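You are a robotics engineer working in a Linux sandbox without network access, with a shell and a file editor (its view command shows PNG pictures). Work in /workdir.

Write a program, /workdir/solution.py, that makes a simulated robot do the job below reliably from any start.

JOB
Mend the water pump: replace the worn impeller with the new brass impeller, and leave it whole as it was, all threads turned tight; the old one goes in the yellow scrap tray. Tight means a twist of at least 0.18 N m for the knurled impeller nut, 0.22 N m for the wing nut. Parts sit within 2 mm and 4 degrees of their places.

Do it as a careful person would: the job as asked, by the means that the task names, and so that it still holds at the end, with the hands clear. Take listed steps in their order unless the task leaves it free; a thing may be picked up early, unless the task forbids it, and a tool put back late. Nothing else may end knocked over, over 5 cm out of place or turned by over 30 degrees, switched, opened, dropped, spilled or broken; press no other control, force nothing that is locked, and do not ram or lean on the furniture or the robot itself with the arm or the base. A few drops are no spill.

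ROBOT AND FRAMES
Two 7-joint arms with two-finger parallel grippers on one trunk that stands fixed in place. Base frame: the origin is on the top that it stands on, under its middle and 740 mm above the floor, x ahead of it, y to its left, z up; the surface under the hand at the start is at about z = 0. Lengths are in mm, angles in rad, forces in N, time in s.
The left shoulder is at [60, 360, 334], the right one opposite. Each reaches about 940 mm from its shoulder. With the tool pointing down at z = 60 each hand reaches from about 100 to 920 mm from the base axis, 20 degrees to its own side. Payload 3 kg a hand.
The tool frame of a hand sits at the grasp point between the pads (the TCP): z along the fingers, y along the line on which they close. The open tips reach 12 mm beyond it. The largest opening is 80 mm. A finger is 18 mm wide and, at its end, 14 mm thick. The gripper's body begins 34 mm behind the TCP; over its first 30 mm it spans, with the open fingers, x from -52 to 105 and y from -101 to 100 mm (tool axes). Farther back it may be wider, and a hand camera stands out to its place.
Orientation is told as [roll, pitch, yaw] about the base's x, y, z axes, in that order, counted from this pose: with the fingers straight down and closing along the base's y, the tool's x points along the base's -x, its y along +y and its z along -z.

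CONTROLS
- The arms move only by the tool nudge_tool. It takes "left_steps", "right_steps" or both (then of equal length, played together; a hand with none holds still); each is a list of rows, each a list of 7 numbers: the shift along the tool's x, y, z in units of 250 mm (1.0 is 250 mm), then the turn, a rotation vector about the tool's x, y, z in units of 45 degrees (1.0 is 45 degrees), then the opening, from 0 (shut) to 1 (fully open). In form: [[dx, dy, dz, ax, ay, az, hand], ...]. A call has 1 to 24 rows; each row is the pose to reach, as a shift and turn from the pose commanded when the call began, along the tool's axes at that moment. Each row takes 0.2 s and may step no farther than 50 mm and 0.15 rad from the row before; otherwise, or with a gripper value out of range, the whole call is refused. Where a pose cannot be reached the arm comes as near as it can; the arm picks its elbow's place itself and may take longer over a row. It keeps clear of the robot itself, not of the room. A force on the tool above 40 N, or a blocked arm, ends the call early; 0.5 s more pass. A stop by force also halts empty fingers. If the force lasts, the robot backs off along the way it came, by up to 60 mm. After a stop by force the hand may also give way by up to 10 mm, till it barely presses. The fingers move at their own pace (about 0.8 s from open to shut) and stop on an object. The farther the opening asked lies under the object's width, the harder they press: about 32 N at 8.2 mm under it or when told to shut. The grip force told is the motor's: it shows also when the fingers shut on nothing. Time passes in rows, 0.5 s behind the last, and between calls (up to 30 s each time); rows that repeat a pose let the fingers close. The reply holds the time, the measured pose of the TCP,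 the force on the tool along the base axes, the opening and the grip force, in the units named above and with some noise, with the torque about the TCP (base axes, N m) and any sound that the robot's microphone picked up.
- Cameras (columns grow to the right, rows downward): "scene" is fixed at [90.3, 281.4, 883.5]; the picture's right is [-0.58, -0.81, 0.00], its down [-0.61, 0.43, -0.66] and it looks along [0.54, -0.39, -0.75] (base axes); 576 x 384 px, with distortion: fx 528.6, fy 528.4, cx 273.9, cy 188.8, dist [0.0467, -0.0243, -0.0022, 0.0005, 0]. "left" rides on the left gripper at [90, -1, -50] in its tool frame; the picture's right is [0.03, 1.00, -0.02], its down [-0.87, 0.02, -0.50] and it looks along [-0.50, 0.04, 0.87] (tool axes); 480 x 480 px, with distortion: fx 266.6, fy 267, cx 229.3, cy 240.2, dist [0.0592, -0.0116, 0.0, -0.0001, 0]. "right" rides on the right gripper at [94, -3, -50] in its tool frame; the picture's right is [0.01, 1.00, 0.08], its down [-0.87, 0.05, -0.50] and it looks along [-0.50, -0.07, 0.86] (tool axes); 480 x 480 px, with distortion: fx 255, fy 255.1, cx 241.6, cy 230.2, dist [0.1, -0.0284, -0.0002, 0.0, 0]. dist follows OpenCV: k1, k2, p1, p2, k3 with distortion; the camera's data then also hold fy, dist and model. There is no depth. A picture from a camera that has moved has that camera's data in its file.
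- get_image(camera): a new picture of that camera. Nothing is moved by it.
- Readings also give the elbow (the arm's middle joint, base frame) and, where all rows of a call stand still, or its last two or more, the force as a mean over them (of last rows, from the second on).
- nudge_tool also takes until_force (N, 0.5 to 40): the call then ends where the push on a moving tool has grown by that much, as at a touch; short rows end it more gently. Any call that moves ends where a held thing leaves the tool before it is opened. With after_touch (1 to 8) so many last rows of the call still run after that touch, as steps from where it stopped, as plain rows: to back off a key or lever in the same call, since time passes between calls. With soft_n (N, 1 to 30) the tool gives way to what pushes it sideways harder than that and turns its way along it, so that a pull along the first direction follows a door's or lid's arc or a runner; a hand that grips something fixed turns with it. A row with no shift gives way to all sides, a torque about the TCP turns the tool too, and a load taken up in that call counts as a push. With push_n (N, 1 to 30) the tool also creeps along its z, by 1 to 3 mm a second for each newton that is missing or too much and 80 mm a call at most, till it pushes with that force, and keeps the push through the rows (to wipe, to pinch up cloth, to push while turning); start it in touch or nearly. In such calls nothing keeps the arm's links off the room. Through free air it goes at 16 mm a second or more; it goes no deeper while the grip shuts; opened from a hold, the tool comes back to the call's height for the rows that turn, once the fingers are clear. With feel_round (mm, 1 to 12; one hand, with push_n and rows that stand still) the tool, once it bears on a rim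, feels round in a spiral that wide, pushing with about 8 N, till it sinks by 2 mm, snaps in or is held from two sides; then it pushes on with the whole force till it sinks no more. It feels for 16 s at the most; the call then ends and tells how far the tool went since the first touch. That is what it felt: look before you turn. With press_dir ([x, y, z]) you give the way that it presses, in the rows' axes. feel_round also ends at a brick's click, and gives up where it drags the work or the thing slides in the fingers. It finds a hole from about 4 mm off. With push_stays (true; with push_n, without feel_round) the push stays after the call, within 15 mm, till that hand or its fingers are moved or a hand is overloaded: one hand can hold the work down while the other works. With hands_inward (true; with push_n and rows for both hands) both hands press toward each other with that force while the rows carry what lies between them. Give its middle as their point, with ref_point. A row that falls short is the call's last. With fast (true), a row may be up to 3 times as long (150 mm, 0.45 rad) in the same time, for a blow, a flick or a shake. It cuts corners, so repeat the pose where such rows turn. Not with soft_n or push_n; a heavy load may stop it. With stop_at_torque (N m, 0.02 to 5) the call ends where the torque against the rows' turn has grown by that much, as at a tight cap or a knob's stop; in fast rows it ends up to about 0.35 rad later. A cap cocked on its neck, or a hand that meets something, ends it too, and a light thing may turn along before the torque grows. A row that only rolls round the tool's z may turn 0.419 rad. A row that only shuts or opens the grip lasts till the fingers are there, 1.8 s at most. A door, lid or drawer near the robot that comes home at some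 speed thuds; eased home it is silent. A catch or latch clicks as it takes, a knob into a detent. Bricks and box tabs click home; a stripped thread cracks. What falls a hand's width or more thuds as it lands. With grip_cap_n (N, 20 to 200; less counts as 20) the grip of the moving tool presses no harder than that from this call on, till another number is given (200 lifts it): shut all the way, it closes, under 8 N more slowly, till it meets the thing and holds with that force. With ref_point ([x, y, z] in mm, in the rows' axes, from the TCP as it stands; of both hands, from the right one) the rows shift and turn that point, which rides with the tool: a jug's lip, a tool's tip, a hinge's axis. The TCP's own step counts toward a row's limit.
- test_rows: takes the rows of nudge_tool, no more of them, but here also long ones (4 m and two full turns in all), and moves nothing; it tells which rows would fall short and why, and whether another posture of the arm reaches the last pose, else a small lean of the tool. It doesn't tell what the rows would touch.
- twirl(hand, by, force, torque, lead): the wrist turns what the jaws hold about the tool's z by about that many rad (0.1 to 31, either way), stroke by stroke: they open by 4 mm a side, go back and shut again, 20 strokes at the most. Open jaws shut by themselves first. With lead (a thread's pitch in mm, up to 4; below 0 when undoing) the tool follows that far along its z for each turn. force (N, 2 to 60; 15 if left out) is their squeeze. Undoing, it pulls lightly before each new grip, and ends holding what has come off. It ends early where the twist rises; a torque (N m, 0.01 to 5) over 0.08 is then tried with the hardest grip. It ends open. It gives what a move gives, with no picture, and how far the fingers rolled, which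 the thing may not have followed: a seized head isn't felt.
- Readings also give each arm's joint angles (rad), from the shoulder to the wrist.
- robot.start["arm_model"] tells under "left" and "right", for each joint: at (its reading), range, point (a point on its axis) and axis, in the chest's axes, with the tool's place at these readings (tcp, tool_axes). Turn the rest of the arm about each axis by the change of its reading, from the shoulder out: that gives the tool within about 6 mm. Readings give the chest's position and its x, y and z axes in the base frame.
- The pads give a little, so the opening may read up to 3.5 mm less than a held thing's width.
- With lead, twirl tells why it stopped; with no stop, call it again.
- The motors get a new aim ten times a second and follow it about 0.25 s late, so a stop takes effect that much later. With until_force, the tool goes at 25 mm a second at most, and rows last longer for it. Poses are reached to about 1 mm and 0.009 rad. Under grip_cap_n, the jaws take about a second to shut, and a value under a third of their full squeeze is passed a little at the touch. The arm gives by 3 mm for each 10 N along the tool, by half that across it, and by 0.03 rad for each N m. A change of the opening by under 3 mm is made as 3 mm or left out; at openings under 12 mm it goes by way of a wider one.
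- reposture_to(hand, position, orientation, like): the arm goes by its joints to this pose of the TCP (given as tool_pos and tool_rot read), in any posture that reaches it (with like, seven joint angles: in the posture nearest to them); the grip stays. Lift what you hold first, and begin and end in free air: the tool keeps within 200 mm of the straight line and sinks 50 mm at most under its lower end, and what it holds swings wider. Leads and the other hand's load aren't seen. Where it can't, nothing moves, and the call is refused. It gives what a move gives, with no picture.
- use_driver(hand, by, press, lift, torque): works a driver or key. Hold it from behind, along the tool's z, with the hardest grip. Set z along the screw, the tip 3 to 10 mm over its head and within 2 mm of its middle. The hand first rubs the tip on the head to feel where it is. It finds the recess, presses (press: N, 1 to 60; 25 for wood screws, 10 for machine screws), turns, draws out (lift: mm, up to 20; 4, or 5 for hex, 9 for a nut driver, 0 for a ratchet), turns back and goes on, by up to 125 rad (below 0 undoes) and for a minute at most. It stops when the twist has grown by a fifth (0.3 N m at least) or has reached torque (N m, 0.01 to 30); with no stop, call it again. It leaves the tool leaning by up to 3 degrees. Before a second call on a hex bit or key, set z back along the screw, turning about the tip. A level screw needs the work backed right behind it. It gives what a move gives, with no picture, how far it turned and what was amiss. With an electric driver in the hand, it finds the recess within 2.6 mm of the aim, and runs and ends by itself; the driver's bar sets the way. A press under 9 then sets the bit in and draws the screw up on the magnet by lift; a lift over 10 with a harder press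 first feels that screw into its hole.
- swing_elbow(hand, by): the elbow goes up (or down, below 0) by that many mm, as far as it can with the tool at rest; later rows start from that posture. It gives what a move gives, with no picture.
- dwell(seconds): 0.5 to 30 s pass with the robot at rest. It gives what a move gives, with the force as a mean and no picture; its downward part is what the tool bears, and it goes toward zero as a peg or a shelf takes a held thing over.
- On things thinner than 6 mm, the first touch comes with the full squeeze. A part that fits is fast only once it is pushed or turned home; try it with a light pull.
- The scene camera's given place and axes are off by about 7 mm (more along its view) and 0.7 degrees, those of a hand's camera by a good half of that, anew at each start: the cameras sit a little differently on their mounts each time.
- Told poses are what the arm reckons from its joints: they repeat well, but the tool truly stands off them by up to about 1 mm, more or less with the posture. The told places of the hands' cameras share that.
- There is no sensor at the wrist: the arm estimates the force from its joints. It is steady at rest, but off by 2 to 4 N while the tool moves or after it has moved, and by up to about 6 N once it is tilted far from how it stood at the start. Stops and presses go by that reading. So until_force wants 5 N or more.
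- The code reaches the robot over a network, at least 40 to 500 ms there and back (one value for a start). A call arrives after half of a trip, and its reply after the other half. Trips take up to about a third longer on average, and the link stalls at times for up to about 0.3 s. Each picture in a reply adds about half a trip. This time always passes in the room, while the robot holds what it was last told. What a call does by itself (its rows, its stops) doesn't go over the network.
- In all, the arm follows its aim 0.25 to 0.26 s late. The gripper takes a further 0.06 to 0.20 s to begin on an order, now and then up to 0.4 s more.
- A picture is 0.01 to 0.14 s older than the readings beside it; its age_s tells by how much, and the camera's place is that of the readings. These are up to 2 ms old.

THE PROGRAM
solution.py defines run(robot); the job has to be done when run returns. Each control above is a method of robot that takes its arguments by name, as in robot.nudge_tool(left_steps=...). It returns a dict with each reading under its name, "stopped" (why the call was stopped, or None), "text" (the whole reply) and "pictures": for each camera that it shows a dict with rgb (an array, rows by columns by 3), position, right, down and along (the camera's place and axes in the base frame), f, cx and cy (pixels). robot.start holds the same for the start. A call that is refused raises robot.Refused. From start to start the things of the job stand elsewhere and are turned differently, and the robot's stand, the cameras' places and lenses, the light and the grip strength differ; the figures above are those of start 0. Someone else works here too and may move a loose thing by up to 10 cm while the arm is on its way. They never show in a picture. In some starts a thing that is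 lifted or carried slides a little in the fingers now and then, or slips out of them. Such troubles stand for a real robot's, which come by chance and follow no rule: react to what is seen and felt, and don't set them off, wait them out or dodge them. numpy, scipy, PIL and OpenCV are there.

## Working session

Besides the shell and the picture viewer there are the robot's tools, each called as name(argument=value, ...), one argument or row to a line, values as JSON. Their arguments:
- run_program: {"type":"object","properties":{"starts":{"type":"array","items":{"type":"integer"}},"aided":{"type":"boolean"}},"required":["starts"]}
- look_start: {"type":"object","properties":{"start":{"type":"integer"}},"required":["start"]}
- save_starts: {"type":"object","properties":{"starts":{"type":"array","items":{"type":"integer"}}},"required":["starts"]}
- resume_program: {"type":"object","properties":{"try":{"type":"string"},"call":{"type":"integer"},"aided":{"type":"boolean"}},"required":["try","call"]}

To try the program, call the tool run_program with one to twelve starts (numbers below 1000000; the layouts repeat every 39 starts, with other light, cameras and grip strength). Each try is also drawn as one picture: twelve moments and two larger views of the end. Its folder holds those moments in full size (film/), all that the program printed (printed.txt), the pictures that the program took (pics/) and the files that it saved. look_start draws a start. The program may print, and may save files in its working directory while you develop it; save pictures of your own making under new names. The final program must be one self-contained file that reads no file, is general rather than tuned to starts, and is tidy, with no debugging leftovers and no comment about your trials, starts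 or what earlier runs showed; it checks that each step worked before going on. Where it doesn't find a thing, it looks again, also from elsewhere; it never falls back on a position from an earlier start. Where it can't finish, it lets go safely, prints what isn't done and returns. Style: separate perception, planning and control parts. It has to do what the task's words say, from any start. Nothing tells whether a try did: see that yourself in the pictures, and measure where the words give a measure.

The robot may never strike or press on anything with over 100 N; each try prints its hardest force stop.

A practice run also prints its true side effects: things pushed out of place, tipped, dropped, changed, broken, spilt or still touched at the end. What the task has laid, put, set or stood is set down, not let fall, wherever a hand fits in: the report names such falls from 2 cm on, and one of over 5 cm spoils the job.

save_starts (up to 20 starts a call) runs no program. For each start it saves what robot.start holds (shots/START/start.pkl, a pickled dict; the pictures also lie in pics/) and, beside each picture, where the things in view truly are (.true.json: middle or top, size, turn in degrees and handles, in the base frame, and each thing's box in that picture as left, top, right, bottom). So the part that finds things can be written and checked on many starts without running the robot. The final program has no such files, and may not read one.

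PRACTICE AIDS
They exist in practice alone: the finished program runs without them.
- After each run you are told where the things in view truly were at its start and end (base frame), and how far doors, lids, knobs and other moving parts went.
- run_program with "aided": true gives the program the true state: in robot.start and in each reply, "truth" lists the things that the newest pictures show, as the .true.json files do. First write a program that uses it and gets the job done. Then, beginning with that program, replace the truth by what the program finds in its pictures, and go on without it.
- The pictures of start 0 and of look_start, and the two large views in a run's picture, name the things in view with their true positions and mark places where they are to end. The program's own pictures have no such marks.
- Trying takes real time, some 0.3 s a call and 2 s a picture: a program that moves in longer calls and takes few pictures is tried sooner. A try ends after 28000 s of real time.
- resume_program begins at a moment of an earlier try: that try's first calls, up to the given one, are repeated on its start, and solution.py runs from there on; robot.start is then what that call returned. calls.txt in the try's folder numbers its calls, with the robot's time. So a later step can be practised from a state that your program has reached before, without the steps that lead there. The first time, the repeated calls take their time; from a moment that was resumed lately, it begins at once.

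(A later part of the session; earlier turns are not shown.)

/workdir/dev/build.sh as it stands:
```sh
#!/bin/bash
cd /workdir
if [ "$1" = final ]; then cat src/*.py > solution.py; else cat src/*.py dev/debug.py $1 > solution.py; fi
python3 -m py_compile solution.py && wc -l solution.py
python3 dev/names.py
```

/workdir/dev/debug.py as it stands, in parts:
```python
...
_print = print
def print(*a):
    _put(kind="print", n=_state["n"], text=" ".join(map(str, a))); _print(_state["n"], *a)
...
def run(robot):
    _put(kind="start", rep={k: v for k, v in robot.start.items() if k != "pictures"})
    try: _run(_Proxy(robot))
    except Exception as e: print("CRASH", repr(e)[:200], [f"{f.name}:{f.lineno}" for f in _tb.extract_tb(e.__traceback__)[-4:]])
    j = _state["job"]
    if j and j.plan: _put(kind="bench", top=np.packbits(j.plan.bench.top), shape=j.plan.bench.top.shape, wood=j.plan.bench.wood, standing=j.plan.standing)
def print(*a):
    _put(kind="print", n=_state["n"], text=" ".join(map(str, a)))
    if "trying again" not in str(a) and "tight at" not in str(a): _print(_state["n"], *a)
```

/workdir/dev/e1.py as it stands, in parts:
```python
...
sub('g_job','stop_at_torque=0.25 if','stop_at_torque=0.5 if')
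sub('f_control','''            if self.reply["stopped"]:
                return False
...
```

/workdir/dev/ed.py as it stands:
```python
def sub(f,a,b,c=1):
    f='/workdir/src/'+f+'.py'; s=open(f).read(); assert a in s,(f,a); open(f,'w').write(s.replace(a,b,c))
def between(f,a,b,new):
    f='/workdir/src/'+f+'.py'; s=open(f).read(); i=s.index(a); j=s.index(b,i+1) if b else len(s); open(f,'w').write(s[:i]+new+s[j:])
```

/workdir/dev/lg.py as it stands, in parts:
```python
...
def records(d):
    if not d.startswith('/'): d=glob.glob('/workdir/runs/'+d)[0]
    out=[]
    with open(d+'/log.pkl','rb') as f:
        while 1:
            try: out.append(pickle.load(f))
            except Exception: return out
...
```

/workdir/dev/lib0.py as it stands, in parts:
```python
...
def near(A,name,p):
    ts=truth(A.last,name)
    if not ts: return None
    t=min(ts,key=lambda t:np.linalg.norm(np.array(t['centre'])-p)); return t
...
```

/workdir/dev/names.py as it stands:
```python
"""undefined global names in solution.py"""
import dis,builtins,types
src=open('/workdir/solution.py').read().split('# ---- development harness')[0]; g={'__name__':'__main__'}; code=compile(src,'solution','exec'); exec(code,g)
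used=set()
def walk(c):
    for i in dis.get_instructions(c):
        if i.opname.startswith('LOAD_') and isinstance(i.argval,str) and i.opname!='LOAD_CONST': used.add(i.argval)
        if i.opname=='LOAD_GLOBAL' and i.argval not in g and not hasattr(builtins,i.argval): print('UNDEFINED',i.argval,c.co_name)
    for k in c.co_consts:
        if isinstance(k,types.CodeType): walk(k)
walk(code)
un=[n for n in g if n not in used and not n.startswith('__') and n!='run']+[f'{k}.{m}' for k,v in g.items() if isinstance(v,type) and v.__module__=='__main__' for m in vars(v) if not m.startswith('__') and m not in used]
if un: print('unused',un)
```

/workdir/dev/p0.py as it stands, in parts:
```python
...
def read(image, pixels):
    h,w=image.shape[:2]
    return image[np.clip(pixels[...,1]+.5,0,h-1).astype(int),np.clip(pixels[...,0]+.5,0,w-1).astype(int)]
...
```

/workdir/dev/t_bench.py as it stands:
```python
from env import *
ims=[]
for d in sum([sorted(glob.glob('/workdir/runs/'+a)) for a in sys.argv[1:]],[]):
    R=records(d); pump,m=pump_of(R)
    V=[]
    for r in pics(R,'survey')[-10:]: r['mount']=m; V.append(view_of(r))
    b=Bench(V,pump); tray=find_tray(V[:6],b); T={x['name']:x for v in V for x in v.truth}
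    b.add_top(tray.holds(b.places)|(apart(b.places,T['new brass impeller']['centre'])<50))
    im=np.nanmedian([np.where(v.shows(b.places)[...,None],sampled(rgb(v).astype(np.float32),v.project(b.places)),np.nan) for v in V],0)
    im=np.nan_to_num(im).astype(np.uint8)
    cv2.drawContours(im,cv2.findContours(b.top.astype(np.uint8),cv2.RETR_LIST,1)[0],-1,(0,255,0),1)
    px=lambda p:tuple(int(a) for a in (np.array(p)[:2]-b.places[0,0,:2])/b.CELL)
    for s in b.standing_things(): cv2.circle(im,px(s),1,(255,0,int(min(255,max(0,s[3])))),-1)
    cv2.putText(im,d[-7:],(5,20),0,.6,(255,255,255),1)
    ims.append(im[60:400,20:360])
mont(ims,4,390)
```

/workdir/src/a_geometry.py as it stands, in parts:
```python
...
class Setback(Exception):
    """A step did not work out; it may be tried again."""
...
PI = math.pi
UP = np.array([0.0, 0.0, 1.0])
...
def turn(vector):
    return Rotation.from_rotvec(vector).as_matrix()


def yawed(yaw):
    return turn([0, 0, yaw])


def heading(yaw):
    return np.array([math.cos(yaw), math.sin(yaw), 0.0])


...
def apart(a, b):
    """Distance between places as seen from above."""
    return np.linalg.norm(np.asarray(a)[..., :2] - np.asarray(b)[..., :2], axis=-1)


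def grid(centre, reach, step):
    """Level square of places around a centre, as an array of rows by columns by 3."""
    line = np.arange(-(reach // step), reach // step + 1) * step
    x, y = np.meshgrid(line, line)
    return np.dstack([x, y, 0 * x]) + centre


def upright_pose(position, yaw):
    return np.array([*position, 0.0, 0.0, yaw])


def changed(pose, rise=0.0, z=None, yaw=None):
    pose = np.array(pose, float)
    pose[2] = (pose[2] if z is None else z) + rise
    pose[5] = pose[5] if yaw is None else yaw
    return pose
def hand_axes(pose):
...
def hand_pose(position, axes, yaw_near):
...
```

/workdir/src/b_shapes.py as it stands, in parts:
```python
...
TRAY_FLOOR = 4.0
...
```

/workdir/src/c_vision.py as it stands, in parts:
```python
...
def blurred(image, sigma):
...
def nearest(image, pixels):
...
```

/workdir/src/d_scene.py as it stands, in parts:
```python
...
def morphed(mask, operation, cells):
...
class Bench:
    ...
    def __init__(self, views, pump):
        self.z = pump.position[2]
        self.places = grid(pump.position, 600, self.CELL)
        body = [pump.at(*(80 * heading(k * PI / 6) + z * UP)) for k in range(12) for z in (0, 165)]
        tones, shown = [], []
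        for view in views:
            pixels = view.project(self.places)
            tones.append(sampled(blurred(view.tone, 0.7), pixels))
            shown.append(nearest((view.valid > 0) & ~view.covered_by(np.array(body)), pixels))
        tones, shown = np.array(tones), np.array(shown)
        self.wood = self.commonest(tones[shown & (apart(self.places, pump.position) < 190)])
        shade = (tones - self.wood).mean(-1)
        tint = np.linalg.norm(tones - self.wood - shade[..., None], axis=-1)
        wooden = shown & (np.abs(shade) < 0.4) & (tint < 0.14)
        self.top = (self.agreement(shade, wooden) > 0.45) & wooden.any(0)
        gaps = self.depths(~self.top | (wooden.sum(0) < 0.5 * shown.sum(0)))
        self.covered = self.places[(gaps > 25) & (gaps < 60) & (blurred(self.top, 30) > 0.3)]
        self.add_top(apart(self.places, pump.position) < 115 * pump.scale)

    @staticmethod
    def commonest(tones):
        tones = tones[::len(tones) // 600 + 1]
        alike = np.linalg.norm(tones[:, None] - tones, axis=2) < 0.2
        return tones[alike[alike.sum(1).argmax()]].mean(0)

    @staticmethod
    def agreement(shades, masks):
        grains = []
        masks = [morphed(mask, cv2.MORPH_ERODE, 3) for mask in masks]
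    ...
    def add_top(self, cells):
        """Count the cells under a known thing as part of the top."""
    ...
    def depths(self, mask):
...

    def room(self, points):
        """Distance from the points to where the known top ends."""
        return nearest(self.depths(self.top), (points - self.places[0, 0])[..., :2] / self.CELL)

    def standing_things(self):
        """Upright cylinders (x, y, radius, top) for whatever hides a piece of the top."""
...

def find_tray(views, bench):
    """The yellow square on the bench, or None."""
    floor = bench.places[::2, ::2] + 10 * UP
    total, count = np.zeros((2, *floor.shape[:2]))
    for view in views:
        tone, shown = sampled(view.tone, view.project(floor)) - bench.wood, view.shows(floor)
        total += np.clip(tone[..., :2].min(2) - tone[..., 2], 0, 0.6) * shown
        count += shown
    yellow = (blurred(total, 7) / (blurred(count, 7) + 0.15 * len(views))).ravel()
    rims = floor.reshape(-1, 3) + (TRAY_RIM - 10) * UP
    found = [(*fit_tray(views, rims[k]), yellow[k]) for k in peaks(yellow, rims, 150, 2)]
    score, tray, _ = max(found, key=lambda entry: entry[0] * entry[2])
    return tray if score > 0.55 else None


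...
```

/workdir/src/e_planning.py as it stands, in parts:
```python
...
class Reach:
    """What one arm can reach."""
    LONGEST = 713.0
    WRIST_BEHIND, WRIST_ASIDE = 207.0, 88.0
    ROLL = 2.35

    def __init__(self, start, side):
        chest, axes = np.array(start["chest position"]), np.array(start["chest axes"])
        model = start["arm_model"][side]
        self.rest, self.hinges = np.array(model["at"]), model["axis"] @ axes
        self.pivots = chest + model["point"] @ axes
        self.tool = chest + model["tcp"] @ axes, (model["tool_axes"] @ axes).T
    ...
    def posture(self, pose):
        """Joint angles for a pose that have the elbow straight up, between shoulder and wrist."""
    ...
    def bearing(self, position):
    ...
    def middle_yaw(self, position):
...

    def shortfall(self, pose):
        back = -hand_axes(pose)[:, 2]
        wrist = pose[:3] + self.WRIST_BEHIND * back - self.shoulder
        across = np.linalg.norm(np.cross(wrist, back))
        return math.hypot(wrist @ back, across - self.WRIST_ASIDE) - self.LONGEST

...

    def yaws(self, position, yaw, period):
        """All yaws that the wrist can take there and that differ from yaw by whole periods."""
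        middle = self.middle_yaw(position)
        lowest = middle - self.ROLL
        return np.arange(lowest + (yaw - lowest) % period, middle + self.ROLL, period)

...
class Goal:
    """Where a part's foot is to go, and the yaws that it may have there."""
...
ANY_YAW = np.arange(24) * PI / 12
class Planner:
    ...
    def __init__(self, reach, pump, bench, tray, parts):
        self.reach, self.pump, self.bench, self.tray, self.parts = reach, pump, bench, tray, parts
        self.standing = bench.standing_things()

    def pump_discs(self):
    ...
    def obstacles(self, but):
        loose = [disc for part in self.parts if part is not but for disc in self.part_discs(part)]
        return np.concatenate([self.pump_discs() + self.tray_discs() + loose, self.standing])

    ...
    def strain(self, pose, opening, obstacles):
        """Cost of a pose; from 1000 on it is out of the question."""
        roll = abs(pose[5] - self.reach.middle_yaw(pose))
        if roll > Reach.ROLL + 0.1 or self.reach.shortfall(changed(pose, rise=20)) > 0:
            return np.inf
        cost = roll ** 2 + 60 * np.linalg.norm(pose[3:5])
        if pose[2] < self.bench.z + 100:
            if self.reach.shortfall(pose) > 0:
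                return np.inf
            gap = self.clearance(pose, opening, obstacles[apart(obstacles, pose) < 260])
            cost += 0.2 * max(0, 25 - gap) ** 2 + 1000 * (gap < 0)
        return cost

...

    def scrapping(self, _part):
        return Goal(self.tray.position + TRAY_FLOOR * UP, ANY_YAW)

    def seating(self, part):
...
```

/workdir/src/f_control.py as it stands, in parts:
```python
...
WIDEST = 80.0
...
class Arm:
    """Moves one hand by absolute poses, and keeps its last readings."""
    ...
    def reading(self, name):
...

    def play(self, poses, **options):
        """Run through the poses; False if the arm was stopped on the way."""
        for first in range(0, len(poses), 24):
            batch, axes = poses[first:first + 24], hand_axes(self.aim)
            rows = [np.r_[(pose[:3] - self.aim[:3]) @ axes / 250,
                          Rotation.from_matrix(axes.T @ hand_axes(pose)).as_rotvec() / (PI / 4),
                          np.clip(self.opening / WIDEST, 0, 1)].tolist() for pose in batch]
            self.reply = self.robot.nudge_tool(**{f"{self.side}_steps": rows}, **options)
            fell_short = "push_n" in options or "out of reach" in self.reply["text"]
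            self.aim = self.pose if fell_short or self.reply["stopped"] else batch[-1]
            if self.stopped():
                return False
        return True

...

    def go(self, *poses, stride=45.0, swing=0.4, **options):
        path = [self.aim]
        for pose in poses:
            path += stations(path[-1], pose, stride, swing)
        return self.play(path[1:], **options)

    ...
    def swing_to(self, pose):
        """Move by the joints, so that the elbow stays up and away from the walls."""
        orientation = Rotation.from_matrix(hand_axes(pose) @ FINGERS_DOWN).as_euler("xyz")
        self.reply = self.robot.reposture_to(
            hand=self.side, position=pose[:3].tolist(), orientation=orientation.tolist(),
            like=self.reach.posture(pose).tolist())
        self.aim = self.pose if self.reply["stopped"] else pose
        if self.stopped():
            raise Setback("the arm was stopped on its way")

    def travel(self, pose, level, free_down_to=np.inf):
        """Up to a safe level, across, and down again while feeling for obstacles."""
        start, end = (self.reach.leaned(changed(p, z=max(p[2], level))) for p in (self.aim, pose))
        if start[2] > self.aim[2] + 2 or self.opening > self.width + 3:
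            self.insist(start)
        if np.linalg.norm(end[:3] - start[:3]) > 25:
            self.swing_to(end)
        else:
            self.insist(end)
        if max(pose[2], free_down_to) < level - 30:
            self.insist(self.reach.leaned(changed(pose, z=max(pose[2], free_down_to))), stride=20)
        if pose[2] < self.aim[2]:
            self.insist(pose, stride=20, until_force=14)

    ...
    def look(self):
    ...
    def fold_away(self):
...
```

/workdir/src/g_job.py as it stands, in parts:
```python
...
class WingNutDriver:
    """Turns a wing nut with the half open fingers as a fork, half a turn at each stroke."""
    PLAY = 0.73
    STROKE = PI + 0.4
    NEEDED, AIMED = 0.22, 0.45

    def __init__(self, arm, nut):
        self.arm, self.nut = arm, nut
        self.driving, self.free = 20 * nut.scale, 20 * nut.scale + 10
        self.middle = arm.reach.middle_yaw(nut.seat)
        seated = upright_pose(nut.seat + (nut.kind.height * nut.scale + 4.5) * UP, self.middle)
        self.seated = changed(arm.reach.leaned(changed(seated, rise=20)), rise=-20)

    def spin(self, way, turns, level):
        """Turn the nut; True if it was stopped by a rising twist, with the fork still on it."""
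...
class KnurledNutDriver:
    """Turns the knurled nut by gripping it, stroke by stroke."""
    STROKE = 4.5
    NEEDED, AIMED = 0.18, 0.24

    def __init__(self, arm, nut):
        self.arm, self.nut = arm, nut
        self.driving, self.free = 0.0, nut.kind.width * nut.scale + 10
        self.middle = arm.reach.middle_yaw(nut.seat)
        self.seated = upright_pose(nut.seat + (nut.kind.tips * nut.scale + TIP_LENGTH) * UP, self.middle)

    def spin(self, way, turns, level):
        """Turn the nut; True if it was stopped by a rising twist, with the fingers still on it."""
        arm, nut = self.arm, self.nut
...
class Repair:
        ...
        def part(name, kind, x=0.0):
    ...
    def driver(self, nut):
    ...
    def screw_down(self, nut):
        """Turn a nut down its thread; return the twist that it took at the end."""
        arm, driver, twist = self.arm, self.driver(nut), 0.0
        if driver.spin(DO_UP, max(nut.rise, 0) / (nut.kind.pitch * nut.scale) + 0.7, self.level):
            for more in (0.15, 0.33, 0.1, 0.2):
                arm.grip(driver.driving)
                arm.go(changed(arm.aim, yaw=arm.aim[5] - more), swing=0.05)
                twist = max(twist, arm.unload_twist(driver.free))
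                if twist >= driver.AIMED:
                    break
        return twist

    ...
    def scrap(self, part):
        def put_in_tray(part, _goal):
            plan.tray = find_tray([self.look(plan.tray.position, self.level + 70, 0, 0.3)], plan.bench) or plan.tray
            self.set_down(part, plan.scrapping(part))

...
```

View /workdir/dev/a.png

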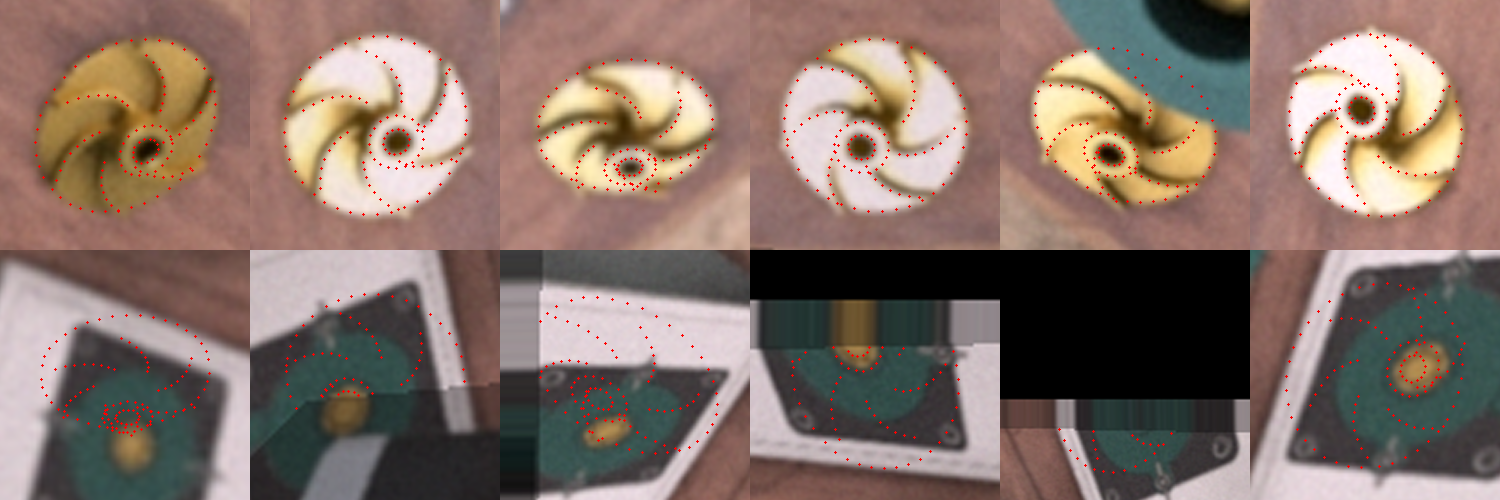

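```bash
cd /workdir/dev; python3 - <<'EOF'
from lg import *
R=records('020_start12')
for r in R:
    if r['kind']=='call' and 'body' in r['rep'].get('text',''):
        print(r['n'],r['name'],r['pose'],r['rep']['right_joint angles'],[x for x in r['rep']['text'].split('\n') if 'body' in x]); 
        if r['n']>0: break
s=[r for r in R if r['kind']=='start'][0]['rep']; print(s['arm_model']['right']['range'])
EOF
cat x1.py | head -40
```

```text
322 nudge_tool [ 322.7 -355.9  220.6   -0.     0.    -0.8] [-0.819, -1.143, 1.122, 3.033, 1.079, 1.19, 0.072] ["right hand out of reach, approached as far as the arm can: row 3 (row 3: the arm would meet the robot's body; short by 18.0 mm and 0.0 rad)"]
[[-2.86234, 2.86234], [-1.72788, 1.72788], [-2.86234, 2.86234], [0.10472, 3.03687], [-2.86234, 2.86234], [-0.57596, 3.12414], [-3.64774, 2.07694]]

def run(robot):
    np.set_printoptions(suppress=True,precision=2,linewidth=250)
    def show(a,tag):
        r=a.reply; _print(tag,r['time_s'],a.pose,a.reading('joint angles'),a.reading('elbow').round(),[x[:160] for x in r['text'].split('\n') if x and not x.startswith(('left_','right_','chest','time_s'))])
    for side in ('right','left'):
        a=Arm(robot,side); sg=1 if side=='right' else -1
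        def rp(pose):
            b=a.reach.bearing(pose)
            like=[sg*b,0.4,0,1.8,0,1.0,-sg*(pose[5]-b)]
            try: a.reply=robot.reposture_to(hand=side,position=pose[:3].tolist(),orientation=Rotation.from_matrix(hand_axes(pose)@FINGERS_DOWN).as_euler('xyz').tolist(),like=like)
            except robot.Refused as e: _print('REF',e)
            a.aim=a.pose; show(a,'rp')
        P=lambda x,y,z,r: upright_pose((x,-sg*y,z),a.reach.middle_yaw(np.array([x,-sg*y,z]))+sg*r)
        rp(P(700,174,260,0)); rp(P(700,174,260,2.2)); rp(P(700,174,260,-2.2)); rp(P(330,100,260,0));rp(P(335,100,260,0)); rp(P(700,174,260,-1))
        a.go(P(700,174,260,2.2)); show(a,'go')
        a.go(P(450,0,260,2.2)); show(a,'go')
        for by in (200,200,-15,200):
            try: a.reply=robot.swing_elbow(hand=side,by=by)
            except robot.Refused as e: _print('REF',e)
            show(a,'swing')
        a.go(P(700,174,260,0)); show(a,'go')
        rp(a.aim)
        a.fold_away(); show(a,'fold')
```

```bash
cd /workdir/dev; python3 - <<'EOF'
from ed import *
sub('e_planning','    LONGEST = 713.0\n','    SHORTEST, LONGEST = 215.0, 713.0\n')
between('e_planning','    def shortfall(self, pose):','    def yaws(self','''    def overreach(self, pose):
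        """How much too far the wrist is from the shoulder; below 0, how much too near."""
        back = -hand_axes(pose)[:, 2]
        wrist = pose[:3] + self.WRIST_BEHIND * back - self.shoulder
        across = wrist - (wrist @ back) * back
        wrist -= self.WRIST_ASIDE * across / np.linalg.norm(across)
        nearest_going_up = math.hypot(*wrist[:2], max(wrist[2], 0))
        return max(np.linalg.norm(wrist) - self.LONGEST, 0) + min(nearest_going_up - self.SHORTEST, 0)

    def leaned(self, pose):
        """The pose, with the fingers tipped outward or inward as far as it takes to reach it."""
        pose = np.array(pose, float)
        for _ in range(60):
            way = np.sign(self.overreach(pose))
            if not way:
                break
            pose[3:5] += 0.01 * way * heading(self.bearing(pose) - PI / 2)[:2]
        return pose

''')
sub('e_planning','self.reach.shortfall(changed(pose, rise=20)) > 0','self.reach.overreach(changed(pose, rise=20))')
sub('e_planning','self.reach.shortfall(pose) > 0','self.reach.overreach(pose)')
EOF
cat > x1.py <<'EOF'

def run(robot):
    np.set_printoptions(suppress=True,precision=2,linewidth=250)
    a=Arm(robot,'right'); Arm(robot,'left').fold_away()
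    for b in (0.1,0.8):
      for r in (245,275,305):
        out=[]
        for roll in (-2.3,-1.5,-0.785,0,0.785,1.5,2.3):
            p=a.reach.shoulder*[1,1,0]+r*heading(b)+20*UP
            low=a.reach.leaned(upright_pose(p,a.reach.middle_yaw(p)+roll))
            try: a.swing_to(changed(low,z=300))
            except robot.Refused as e: out.append('REF'); continue
            ax=hand_axes(a.aim)
            rows=[[*((0,0,-d)@ax/250),0,0,0,.5] for d in range(20,281,20)]
            t=robot.test_rows(right_steps=rows)['text']
            out.append(' '.join(x for x in t.split('\n') if x and not x.startswith(('left_','right_','chest','time_s')))[:75])
        _print(b,r,low[3:5],out)
EOF
./build.sh dev/x1.py
```

```text
1456 solution.py
```

run_program(
  starts=[12],
  aided=true,
)

```text
start 12: the program ran to its end; ended at 118 s after 85 calls; force stops 0; side effects: none; picture: runs/021_start12/film.png
truly, at the start (base frame, mm): new brass impeller middle [420.0, -165.0, 7.0], turned 85.0 degrees; pump inlet cover middle [615.0, -292.0, 158.0], turned 172.0 degrees; knurled impeller nut middle [615.0, -292.0, 157.0], turned 172.0 degrees; wing nut middle [683.0, -302.0, 155.0], turned 25.0 degrees; wing nut middle [546.0, -283.0, 154.0], turned 172.0 degrees; pan top [320.0, -337.0, -2.0], turned -178.0 degrees; leaflet middle [569.0, -562.0, 132.0], turned 175.0 degrees; yellow scrap tray middle [320.0, -337.0, 9.0], turned -178.0 degrees
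truly, at the end (base frame, mm): new brass impeller middle [420.0, -165.0, 7.0], turned 85.0 degrees; pump inlet cover middle [615.0, -292.0, 158.0], turned 172.0 degrees; knurled impeller nut middle [615.0, -292.0, 157.0], turned 172.0 degrees; wing nut middle [683.0, -302.0, 155.0], turned 25.0 degrees; wing nut middle [546.0, -283.0, 154.0], turned 172.0 degrees; pan top [320.0, -337.0, -2.0], turned -178.0 degrees; yellow scrap tray middle [320.0, -337.0, 9.0], turned -178.0 degrees
0.1 245 [-0.03  0.27] ['every row is in reach', 'every row is in reach', 'every row is in reach', 'every row is in reach', 'every row is in reach', 'every row is in reach', 'every row is in reach']
0.1 275 [-0.01  0.14] ['every row is in reach', 'every row is in reach', 'every row is in reach', 'every row is in reach', 'every row is in reach', 'every row is in reach', 'every row is in reach']
0.1 305 [0. 0.] ['every row is in reach', 'every row is in reach', 'every row is in reach', 'every row is in reach', 'every row is in reach', 'every row is in reach', 'every row is in reach']
0.8 245 [-0.19  0.19] ['every row is in reach', 'every row is in reach', 'every row is in reach', 'every row is in reach', 'every row is in reach', 'every row is in reach', 'every row is in reach']
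0.8 275 [-0.1  0.1] ['every row is in reach', 'every row is in reach', 'every row is in reach', 'every row is in reach', 'every row is in reach', 'every row is in reach', 'every row is in reach']
0.8 305 [0. 0.] ['every row is in reach', 'every row is in reach', 'every row is in reach', 'every row is in reach', 'every row is in reach', 'every row is in reach', 'every row is in reach']
```

```bash
cd /workdir/dev; python3 - <<'EOF'
from ed import *
between('d_scene','        gaps = self.depths(~self.top |','    @staticmethod\n    def commonest','''        pale = (shown & (tones[..., 2] > self.wood[2] + 0.3)).sum(0) > 0.5 * shown.sum(0)
        self.leaflet = self.leaflet_discs(pale, pump)
        gaps = self.depths(~self.top | (wooden.sum(0) < 0.5 * shown.sum(0)))
        self.covered = self.places[(gaps > 25) & (blurred(self.top, 30) > 0.25)]
        self.add_top(apart(self.places, pump.position) < 115 * pump.scale)

''')
between('d_scene','    def room(self, points):','def find_tray','''    def read(self, cells, points):
        return nearest(cells, (points - self.places[0, 0])[..., :2] / self.CELL)

    def room(self, points):
        """Distance from the points to where the known top ends."""
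        return self.read(self.depths(self.top), points)

    def leaflet_discs(self, pale, pump):
        """Upright cylinders (x, y, radius, top) for the pale sheet that leans behind the outlet."""
        points = pump.position + grid((0, -450, 0), 380, 10)[::-1] @ yawed(pump.yaw).T
        sheet = morphed(self.read(morphed(pale, cv2.MORPH_OPEN, 3), points), cv2.MORPH_DILATE, 3)
        _, labels, sizes, _ = cv2.connectedComponentsWithStats(morphed(sheet, cv2.MORPH_CLOSE, 15))
        sheet = (labels > 0) & (sizes[labels, cv2.CC_STAT_AREA] > 200)
        heights = np.minimum(30 * np.cumsum(sheet, 0), 300)
        near = sheet & (apart(points, pump.position) < 450)
        return np.c_[points[near][:, :2], np.zeros(near.sum()), self.z + heights[near]]


''')
sub('e_planning','        self.standing = bench.standing_things()\n','')
sub('e_planning','self.standing]','self.bench.leaflet]')
sub('e_planning','''    def scrapping(self, _part):
        return Goal(self.tray.position + TRAY_FLOOR * UP, ANY_YAW)
''','''    def scrapping(self, part):
        play = self.tray.side / 2 - part.kind.radius * part.scale - 12
        outward = np.clip(310 - apart(self.tray.position, self.reach.shoulder), 0, play)
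        shift = outward * heading(self.reach.bearing(self.tray.position))
        return Goal(self.tray.position + shift + TRAY_FLOOR * UP, ANY_YAW)
''')
between('f_control','    def play(self','    def go(self','''    def command(self, control, **arguments):
        try:
            self.reply = control(**arguments)
        except self.robot.Refused as refusal:
            raise Setback(f"the arm refused a move ({refusal})") from None
        if "left the tool" in str(self.reply["stopped"]):
            self.aim = self.pose
            raise Setback("it slipped out of the fingers")
        return not self.reply["stopped"]

    def play(self, poses, **options):
        """Run through the poses; False if the arm was stopped or fell short on the way."""
        for first in range(0, len(poses), 24):
            batch, axes = poses[first:first + 24], hand_axes(self.aim)
            rows = [np.r_[(pose[:3] - self.aim[:3]) @ axes / 250,
                          Rotation.from_matrix(axes.T @ hand_axes(pose)).as_rotvec() / (PI / 4),
                          np.clip(self.opening / WIDEST, 0, 1)].tolist() for pose in batch]
            ran = self.command(self.robot.nudge_tool, **{f"{self.side}_steps": rows}, **options)
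            exact = ran and "push_n" not in options and "out of reach" not in self.reply["text"]
            self.aim = batch[-1] if exact else self.pose
            if not ran or np.linalg.norm((self.aim - batch[-1])[:3]) > 4:
                return False
        return True

''')
between('f_control','        self.reply = self.robot.reposture_to(','    def travel(','''        ran = self.command(self.robot.reposture_to, hand=self.side, position=pose[:3].tolist(),
                           orientation=orientation.tolist(), like=self.reach.posture(pose).tolist())
        self.aim = pose if ran else self.pose
        if not ran:
            raise Setback("the arm was stopped on its way")

''')
sub('g_job','''    NEEDED, AIMED = 0.22, 0.45
''','''    NEEDED, AIMED = 0.22, 0.4
    NUDGES = (0.15, 0.15, 0.15, 0.15, 0.15)
''')
sub('g_job','''    NEEDED, AIMED = 0.18, 0.24
''','''    NEEDED, AIMED = 0.18, 0.24
    NUDGES = (0.15, 0.33, 0.1, 0.2)
''')
sub('g_job','for more in (0.15, 0.33, 0.1, 0.2):','for more in driver.NUDGES:')
sub('g_job','''            plan.tray = find_tray([self.look(plan.tray.position, self.level + 70, 0, 0.3)], plan.bench) or plan.tray
''','''            views = [self.look(plan.tray.position, self.level + 110, roll, 0.12) for roll in (-0.9, 0.9)]
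            plan.tray = find_tray(views, plan.bench) or plan.tray
''')
EOF
sed -i 's/b.standing_things()/b.leaflet/' t_bench.py; sed -i 's/standing=j.plan.standing/standing=j.plan.bench.leaflet/' debug.py
python3 t_bench.py '018_start[015]' '019_start9' '020*' 2>&1 | grep -v -i "warn\|nanmed" | tail -3; python3 lg.py 020_start8 116 132 | cut -c1-230
```

```text
116 t250 take/unscrew/spin [810.6   8.7 183.7] -0.120 -0.084 0.557 F[-1.  3. -0.] Mz0.17 w22.1 g1 nut [811.0, 9.0, 170.0] y170.0 t0 
117 t254 take/unscrew/spin [810.2   8.4 183.4] 0.078 0.128 -2.991 F[0. 1. 1.] Mz0.19 w21.8 g0 nut [811.0, 9.0, 170.0] y156.0 t0 
118 t256 take/unscrew/spin [809.9   8.5 184.6] -0.126 -0.087 0.557 F[-3.  4.  1.] Mz0.05 w22.2 g2 nut [811.0, 9.0, 170.0] y-9.0 t0 
119 t260 take/unscrew/spin [810.3   8.4 183.7] 0.085 0.128 -2.990 F[2. 1. 1.] Mz0.24 w21.8 g0 nut [811.0, 9.0, 170.0] y-24.0 t0 
120 t263 take/unscrew/spin [810.3   8.5 184.8] -0.122 -0.085 0.557 F[-0.  3.  1.] Mz0.08 w22.1 g1 nut [811.0, 9.0, 171.0] y171.0 t0 
121 t266 take/unscrew/spin [809.8   8.  185. ] 0.079 0.127 -2.993 F[-1.  2. -1.] Mz0.14 w21.8 g0 nut [811.0, 9.0, 171.0] y153.0 t0 
122 t269 take/unscrew/spin [811.    8.6 185.3] -0.126 -0.080 0.562 F[2. 4. 0.] Mz0.1 w22.1 g1 nut [811.0, 9.0, 172.0] y-10.0 t0 
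123 t273 take/unscrew/spin [810.4   8.  185.4] 0.080 0.129 -2.991 F[-2.  1.  1.] Mz0.32 w21.8 g0 nut [811.0, 9.0, 172.0] y-32.0 t0 
124 t275 take/unscrew/spin [810.8   7.8 185.7] -0.126 -0.080 0.560 F[-1.  2. -0.] Mz0.14 w21.8 g0 nut [810.0, 8.0, 172.0] y175.0 t0 
125 t279 take/unscrew/spin [810.4   7.9 185.5] 0.082 0.126 -2.990 F[-2.  1.  1.] Mz0.2 w21.8 g0 nut [811.0, 9.0, 172.0] y160.0 t0 
126 t281 take/unscrew/spin [813.5  31.6 186.9] 0.113 -0.068 -1.318 F[-2.  5.  1.] Mz0.1 w21.8 g0 nut [811.0, 9.0, 172.0] y161.0 t0 stopped in row 6 (left hand): the force on the tool passed its limit at 55 N (the readings are from
127 t283 take/unscrew/grip [814.2  32.8 187.2] 0.113 -0.068 -1.313 F[1. 2. 0.] Mz0.21 w31.4 g0  
128 t284 see_on_pump/look/travel [812.7  28.9 233.9] 0.117 -0.079 -1.323 F[-1.  1.  0.] Mz0.17 w31.7 g0  
129 t287 see_on_pump/look/travel [809.9   5.5 235.5] 0.157 0.087 -2.522 F[ 0.  1. -0.] Mz0.17 w31.7 g0  
130 PIC park/take/find/see_on_pump/look/look
131 t289 see_on_pump/look/travel [809.6   6.6 234.1] -0.092 -0.152 0.085 F[ 0.  1. -0.] Mz0.23 w31.7 g0  
132 PIC park/take/find/see_on_pump/look/look
132 SEE locate_on_seat second wing nut 0.49 [810.    9.  160.5] rise 7.7 err [-1.   0.  -1.5] dyaw 0.5 tilt 0/0
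```

View /workdir/dev/a.png

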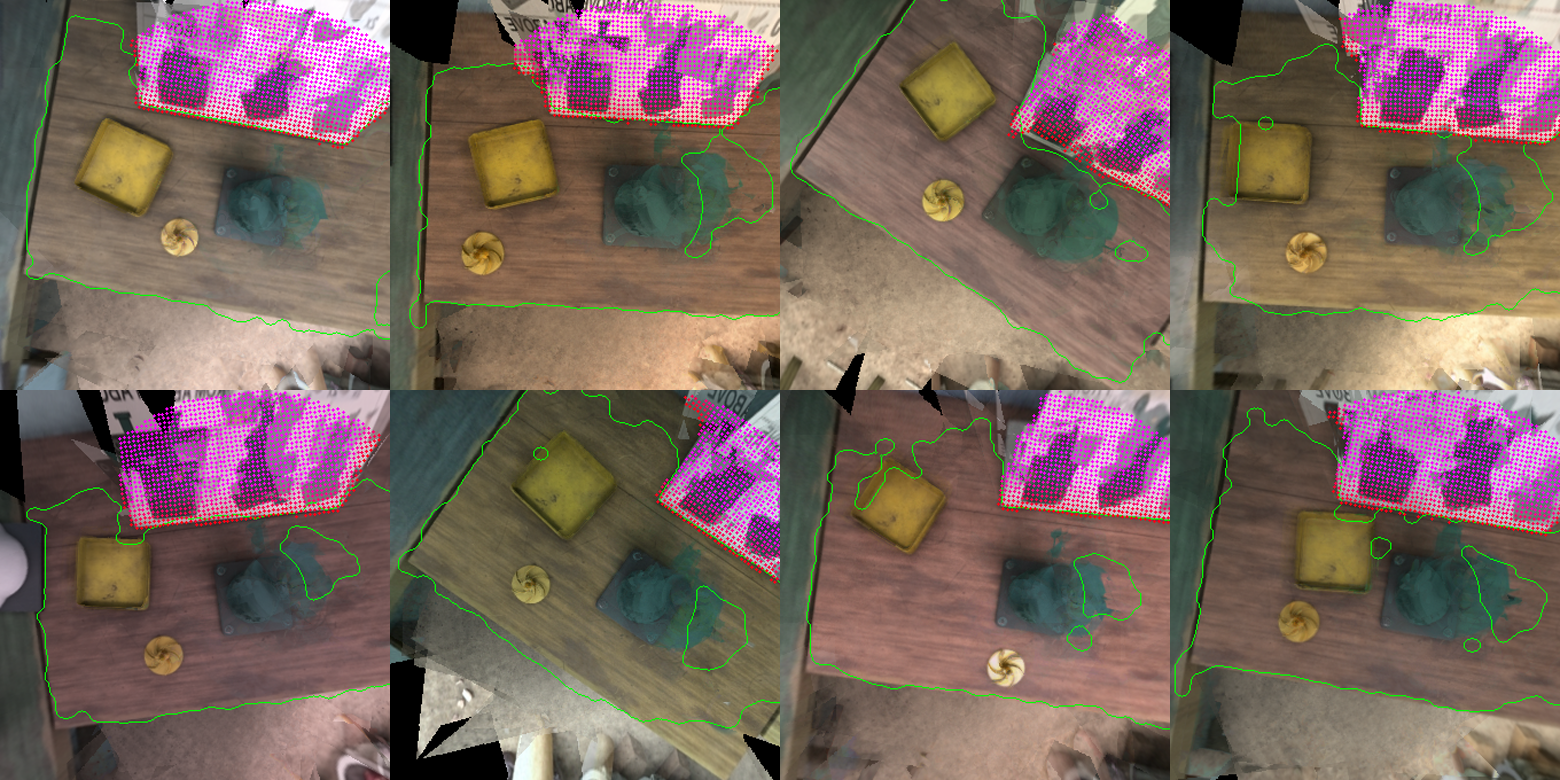

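```bash
cd /workdir/dev; python3 - <<'EOF'
from lg import *
R=records('020_start8')
for r in R:
    if r['kind']=='call' and r['name']!='get_image' and (r['n'] in (92,93,94,95,96,97,100,101,110,111) or 120<=r['n']<=129):
        print(r['n'],r['rep']['left_joint angles'],r['rep']['left_elbow'],[x for x in r['rep']['text'].split('\n') if 'stopped' in x])
EOF
```

```text
92 [0.436, 0.536, 0.01, 2.073, 0.0, 0.529, -1.127] [270.1, 260.9, 562.9] []
94 [0.415, 0.22, 0.031, 2.046, -0.002, 0.873, -1.126] [196.1, 296.9, 623.8] []
95 [0.405, 1.038, 0.077, 0.744, -0.075, 1.194, -2.063] [346.0, 229.9, 424.1] []
97 [0.564, 1.051, -0.293, 0.749, 0.274, 1.196, 0.443] [338.0, 213.2, 422.8] []
100 [0.513, 1.084, -0.173, 0.757, 0.166, 1.157, -0.335] [343.0, 217.0, 410.2] []
101 [0.513, 1.091, -0.171, 0.77, 0.166, 1.136, -0.337] [344.0, 216.0, 407.9] []
110 [0.599, 1.133, -0.374, 0.745, 0.358, 1.159, 0.89] [340.0, 204.9, 399.1] []
111 [0.414, 1.093, 0.059, 0.775, -0.061, 1.124, -2.534] [350.0, 227.9, 406.0] []
120 [0.609, 1.136, -0.407, 0.74, 0.393, 1.169, 0.878] [340.0, 204.1, 398.9] []
121 [0.428, 1.098, 0.028, 0.757, -0.031, 1.138, -2.55] [348.9, 225.9, 405.0] []
122 [0.613, 1.145, -0.428, 0.726, 0.419, 1.18, 0.876] [339.9, 204.9, 396.1] []
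123 [0.442, 1.094, -0.005, 0.761, 0.0, 1.134, -2.557] [347.9, 223.9, 406.0] []
124 [0.599, 1.136, -0.384, 0.731, 0.375, 1.173, 0.887] [341.0, 206.0, 398.2] []
125 [0.419, 1.098, 0.045, 0.757, -0.045, 1.138, -2.543] [350.1, 227.1, 405.1] []
126 [0.518, 1.075, -0.225, 0.805, 0.197, 1.147, -0.962] [343.9, 219.0, 414.0] ['stopped in row 6 (left hand): the force on the tool passed its limit at 55 N (the readings are from after the stop); the commanded pose is now the measured one']
127 [0.517, 1.079, -0.225, 0.796, 0.195, 1.152, -0.956] [344.0, 219.9, 412.0] []
128 [0.511, 1.04, -0.218, 0.749, 0.188, 1.227, -0.956] [342.2, 222.2, 425.0] []
129 [0.454, 1.028, -0.03, 0.763, 0.03, 1.173, -2.096] [342.8, 225.1, 427.1] []
```

```bash
cd /workdir/dev; python3 - <<'EOF'
from lg import *
R=records('020_start8')
r=[r for r in R if r['kind']=='call' and r['n']==126][0]
rows=np.array(r['kw']['left_steps']); print(len(rows),{k:v for k,v in r['kw'].items() if k!='left_steps'})
open('x1.py','w').write('''
def run(robot):
    np.set_printoptions(suppress=True,precision=2,linewidth=250)
    a=Arm(robot,'left'); rows=np.array(%s)
    p0=a.aim.copy(); ax=hand_axes(p0); a.opening=rows[0,6]*80
    robot.get_image(camera='left')
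    for k,w in enumerate(rows[:14]):
        p=hand_pose(p0[:3]+ax@w[:3]*250,ax@turn(w[3:6]*PI/4),a.aim[5])
        ok=a.play([p])
        t=[(t['centre'],t['yaw'],t['tilt']) for t in a.reply['truth'] if 'wing' in t['name'] and t['centre'][0]>780]
        _print(k,ok,a.pose,a.reading('force'),a.reading('moment'),a.width,t)
        if k%%3==2: robot.get_image(camera='left')
''' % rows.round(5).tolist())
EOF
./build.sh dev/x1.py; sed -n 120,130p ../runs/020_start8/calls.txt | cut -c1-150
```

```text
9 {'stop_at_torque': 2}
1466 solution.py
120 262.7 s nudge_tool
121 266.3 s nudge_tool
122 268.9 s nudge_tool
123 272.9 s nudge_tool
124 275.4 s nudge_tool
125 279.1 s nudge_tool
126 281.3 s nudge_tool
127 282.9 s nudge_tool
128 284.1 s nudge_tool
129 286.7 s nudge_tool
130 287.0 s get_image
```

resume_program(
  try="020_start8",
  call=125,
  aided=true,
)

```text
start 8: the program crashed; ended at 284 s after 4 calls; force stops 0; side effects: wp wing0 is still touched; picture: runs/022_start8/film.png
truly, at the start (base frame, mm): new brass impeller middle [471.0, 48.0, 11.0], turned -100.0 degrees; pump inlet cover middle [739.0, -4.0, 169.0], turned -170.0 degrees; knurled impeller nut middle [739.0, -4.0, 170.0], turned -100.0 degrees; wing nut middle [811.0, 9.0, 166.0], turned 138.0 degrees; wing nut middle [667.0, -17.0, 167.0], turned 91.0 degrees; pan top [552.0, -94.0, 0.0], turned -176.0 degrees; yellow scrap tray middle [552.0, -94.0, 12.0], turned -176.0 degrees
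truly, at the end (base frame, mm): new brass impeller middle [471.0, 48.0, 11.0], turned -100.0 degrees; pump inlet cover middle [739.0, -4.0, 169.0], turned -170.0 degrees; wing nut middle [811.0, 9.0, 172.0], turned 161.0 degrees; wing nut middle [589.0, 105.0, 7.0], turned 90.0 degrees; pan top [552.0, -94.0, 0.0], turned -176.0 degrees; leaflet middle [793.0, -279.0, 137.0], turned -171.0 degrees; yellow scrap tray middle [552.0, -94.0, 12.0], turned -176.0 degrees
0 True [810.7    8.6  185.9   -0.06  -0.14  -2.62] [-2.4  3.7  1.9] [-0.05 -0.37 -0.4 ] 24.8 [([811.0, 9.0, 172.0], 161.0, 0)]
1 True [816.5   12.4  188.3   -0.07  -0.15  -2.22] [21.   2.2 -0.1] [-0.02 -0.25 -0.35] 29.1 [([811.0, 9.0, 172.0], 161.0, 0)]
Traceback (most recent call last):
  File "solution.py", line 1463, in run
    ok=a.play([p])
  File "solution.py", line 954, in play
    ran = self.command(self.robot.nudge_tool, **{f"{self.side}_steps": rows}, **options)
  File "solution.py", line 944, in command
    raise Setback("it slipped out of the fingers")
<run_path>.Setback: it slipped out of the fingers
```

```bash
cd /workdir/dev; cat > x1.py <<'EOF'

def run(robot):
    np.set_printoptions(suppress=True,precision=2,linewidth=250)
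    a=Arm(robot,'left'); a.opening=21.8
    robot.get_image(camera='left')
    for k in range(7):
        ok=a.play([changed(a.aim,yaw=a.aim[5]+.1)])
        t=[(t['centre'],t['yaw'],t['tilt']) for t in a.reply['truth'] if 'wing' in t['name'] and t['centre'][0]>780]
        _print(k,ok,a.pose,a.reading('force'),a.reading('moment'),a.width,a.reading('finger_force'),t)
        if k in (2,6): robot.get_image(camera='left')
EOF
./build.sh dev/x1.py
```

```text
1464 solution.py
```

resume_program(
  try="020_start8",
  call=125,
  aided=true,
)

```text
start 8: the program ran to its end; ended at 289 s after 10 calls; force stops 0; side effects: wp wing0 is still touched; picture: runs/023_start8/film.png
truly, at the start (base frame, mm): new brass impeller middle [471.0, 48.0, 11.0], turned -100.0 degrees; pump inlet cover middle [739.0, -4.0, 169.0], turned -170.0 degrees; knurled impeller nut middle [739.0, -4.0, 170.0], turned -100.0 degrees; wing nut middle [811.0, 9.0, 166.0], turned 138.0 degrees; wing nut middle [667.0, -17.0, 167.0], turned 91.0 degrees; pan top [552.0, -94.0, 0.0], turned -176.0 degrees; yellow scrap tray middle [552.0, -94.0, 12.0], turned -176.0 degrees
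truly, at the end (base frame, mm): new brass impeller middle [471.0, 48.0, 11.0], turned -100.0 degrees; pump inlet cover middle [739.0, -4.0, 169.0], turned -170.0 degrees; wing nut middle [811.0, 9.0, 172.0], turned 161.0 degrees; wing nut middle [589.0, 105.0, 7.0], turned 90.0 degrees; pan top [552.0, -94.0, 0.0], turned -176.0 degrees; leaflet middle [793.0, -279.0, 137.0], turned -171.0 degrees; yellow scrap tray middle [552.0, -94.0, 12.0], turned -176.0 degrees
0 True [810.4    8.   186.    -0.07  -0.14  -2.89] [-2.6  0.6  0.8] [-0.09 -0.34  0.25] 21.8 0.0 [([811.0, 9.0, 172.0], 160.0, 0)]
1 True [810.5    8.2  186.4   -0.06  -0.14  -2.79] [-1.3  0.4 -0.8] [ 0.06 -0.08  0.28] 21.8 0.1 [([811.0, 9.0, 172.0], 160.0, 0)]
2 True [810.7    8.5  185.9   -0.06  -0.14  -2.71] [-2.   2.9 -0.2] [ 0.14 -0.07 -0.2 ] 21.1 15.0 [([811.0, 9.0, 172.0], 161.0, 0)]
3 True [811.3    8.5  186.    -0.06  -0.14  -2.64] [5.8 1.1 0.2] [ 0.12 -0.18 -0.99] 23.5 22.2 [([811.0, 9.0, 172.0], 161.0, 0)]
4 True [811.     8.7  186.    -0.06  -0.14  -2.56] [0.2 3.9 1.4] [ 0.28 -0.18 -1.78] 26.9 21.9 [([811.0, 9.0, 172.0], 162.0, 0)]
5 True [811.1    8.8  186.    -0.06  -0.14  -2.49] [9.5 2.  0. ] [ 0.28  0.09 -2.84] 29.9 28.0 [([811.0, 9.0, 172.0], 162.0, 0)]
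6 True [815.4   10.9  187.6   -0.07  -0.15  -2.32] [17.3  2.4  0.2] [-0.05 -0.28 -0.56] 29.4 27.0 [([811.0, 9.0, 172.0], 161.0, 0)]
```

```bash
cd /workdir/dev; cat > x1.py <<'EOF'

def run(robot):
    np.set_printoptions(suppress=True,precision=2,linewidth=250)
    a=Arm(robot,'left'); a.opening=21.8
    robot.get_image(camera='left')
    def show(k):
        t=[(t['centre'],t['yaw'],t['tilt']) for t in a.reply['truth'] if 'wing' in t['name'] and t['centre'][0]>780]
        _print(k,'%.0f'%np.degrees(a.pose[5]),a.reading('force').round(),a.reading('moment')[2],a.width,t)
    p=a.aim.copy()
    a.go(changed(p,rise=18),stride=5); show('up')
    a.go(changed(p,rise=18,yaw=p[5]+PI-.8)); show('turn')
    a.go(changed(p,yaw=p[5]+PI-.8),stride=5); show('down')
    for d in [-.3]+[-.1]*8+[1.3]+[.12]*12:
        a.go(changed(a.aim,yaw=a.aim[5]+d)); show(d)
        if abs(a.reading('moment')[2])>1.2 and d>0: break
EOF
./build.sh dev/x1.py
```

```text
1469 solution.py
```

resume_program(
  try="020_start8",
  call=125,
  aided=true,
)

```text
start 8: the program ran to its end; ended at 308 s after 26 calls; force stops 0; side effects: the hand isn't clear of wp wing0; picture: runs/024_start8/film.png
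truly, at the start (base frame, mm): new brass impeller middle [471.0, 48.0, 11.0], turned -100.0 degrees; pump inlet cover middle [739.0, -4.0, 169.0], turned -170.0 degrees; knurled impeller nut middle [739.0, -4.0, 170.0], turned -100.0 degrees; wing nut middle [811.0, 9.0, 166.0], turned 138.0 degrees; wing nut middle [667.0, -17.0, 167.0], turned 91.0 degrees; pan top [552.0, -94.0, 0.0], turned -176.0 degrees; yellow scrap tray middle [552.0, -94.0, 12.0], turned -176.0 degrees
truly, at the end (base frame, mm): new brass impeller middle [471.0, 48.0, 11.0], turned -100.0 degrees; pump inlet cover middle [739.0, -4.0, 169.0], turned -170.0 degrees; wing nut middle [811.0, 8.0, 172.0], turned -158.0 degrees; wing nut middle [589.0, 105.0, 7.0], turned 90.0 degrees; pan top [552.0, -94.0, 0.0], turned -176.0 degrees; leaflet middle [793.0, -279.0, 137.0], turned -171.0 degrees; yellow scrap tray middle [552.0, -94.0, 12.0], turned -176.0 degrees
up -172 [-1. -0. -0.] 0.11 21.8 [([811.0, 9.0, 172.0], 160.0, 0)]
turn -37 [-2.  2. -1.] 0.18 21.8 [([811.0, 9.0, 172.0], 160.0, 0)]
down -38 [-1.  1.  1.] 0.2 21.8 [([811.0, 9.0, 172.0], 160.0, 0)]
-0.3 -55 [-1.  0.  0.] 0.19 21.8 [([811.0, 9.0, 172.0], 160.0, 0)]
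-0.1 -61 [0. 1. 0.] 0.18 21.8 [([811.0, 9.0, 172.0], 160.0, 0)]
-0.1 -66 [-0.  4.  2.] 0.14 21.9 [([811.0, 9.0, 172.0], 157.0, 0)]
-0.1 -72 [0. 3. 1.] 0.11 21.9 [([811.0, 9.0, 172.0], 147.0, 0)]
-0.1 -78 [1. 1. 0.] 0.14 22.1 [([811.0, 9.0, 172.0], 145.0, 0)]
-0.1 -83 [0. 1. 1.] 0.22 22.1 [([811.0, 9.0, 172.0], 139.0, 0)]
-0.1 -89 [0. 0. 1.] 0.25 22.1 [([811.0, 9.0, 172.0], 134.0, 0)]
-0.1 -95 [-1.  0.  1.] 0.22 22.1 [([811.0, 9.0, 172.0], 127.0, 0)]
-0.1 -101 [-0.  0.  0.] 0.17 22.1 [([811.0, 9.0, 172.0], 121.0, 0)]
1.3 -26 [-0.  1.  1.] 0.1 21.8 [([811.0, 9.0, 172.0], 121.0, 0)]
0.12 -19 [-1.  0.  1.] 0.09 21.8 [([811.0, 9.0, 172.0], 121.0, 0)]
0.12 -12 [-1.  0.  1.] 0.14 22.1 [([811.0, 9.0, 172.0], 126.0, 0)]
0.12 -6 [-0.  2. -0.] 0.12 22.1 [([811.0, 9.0, 172.0], 132.0, 0)]
0.12 2 [-2.  2. -1.] 0.09 22.1 [([811.0, 9.0, 172.0], 139.0, 0)]
0.12 8 [-1.  1. -0.] 0.16 22.1 [([811.0, 9.0, 172.0], 146.0, 0)]
0.12 15 [-1.  4.  0.] 0.09 22.1 [([811.0, 9.0, 172.0], 152.0, 0)]
0.12 22 [-1.  1. -0.] 0.18 21.8 [([811.0, 8.0, 172.0], 169.0, 0)]
0.12 29 [-1.  1. -0.] 0.11 21.8 [([811.0, 8.0, 172.0], 169.0, 0)]
0.12 36 [-2.  0. -1.] 0.22 21.8 [([811.0, 8.0, 172.0], 179.0, 0)]
0.12 43 [-2.  0. -1.] 0.2 21.8 [([811.0, 8.0, 172.0], -171.0, 0)]
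0.12 50 [-0.  0. -1.] 0.17 21.8 [([811.0, 8.0, 172.0], -164.0, 0)]
0.12 56 [ 0.  1. -1.] 0.1 21.8 [([811.0, 8.0, 172.0], -158.0, 0)]
```

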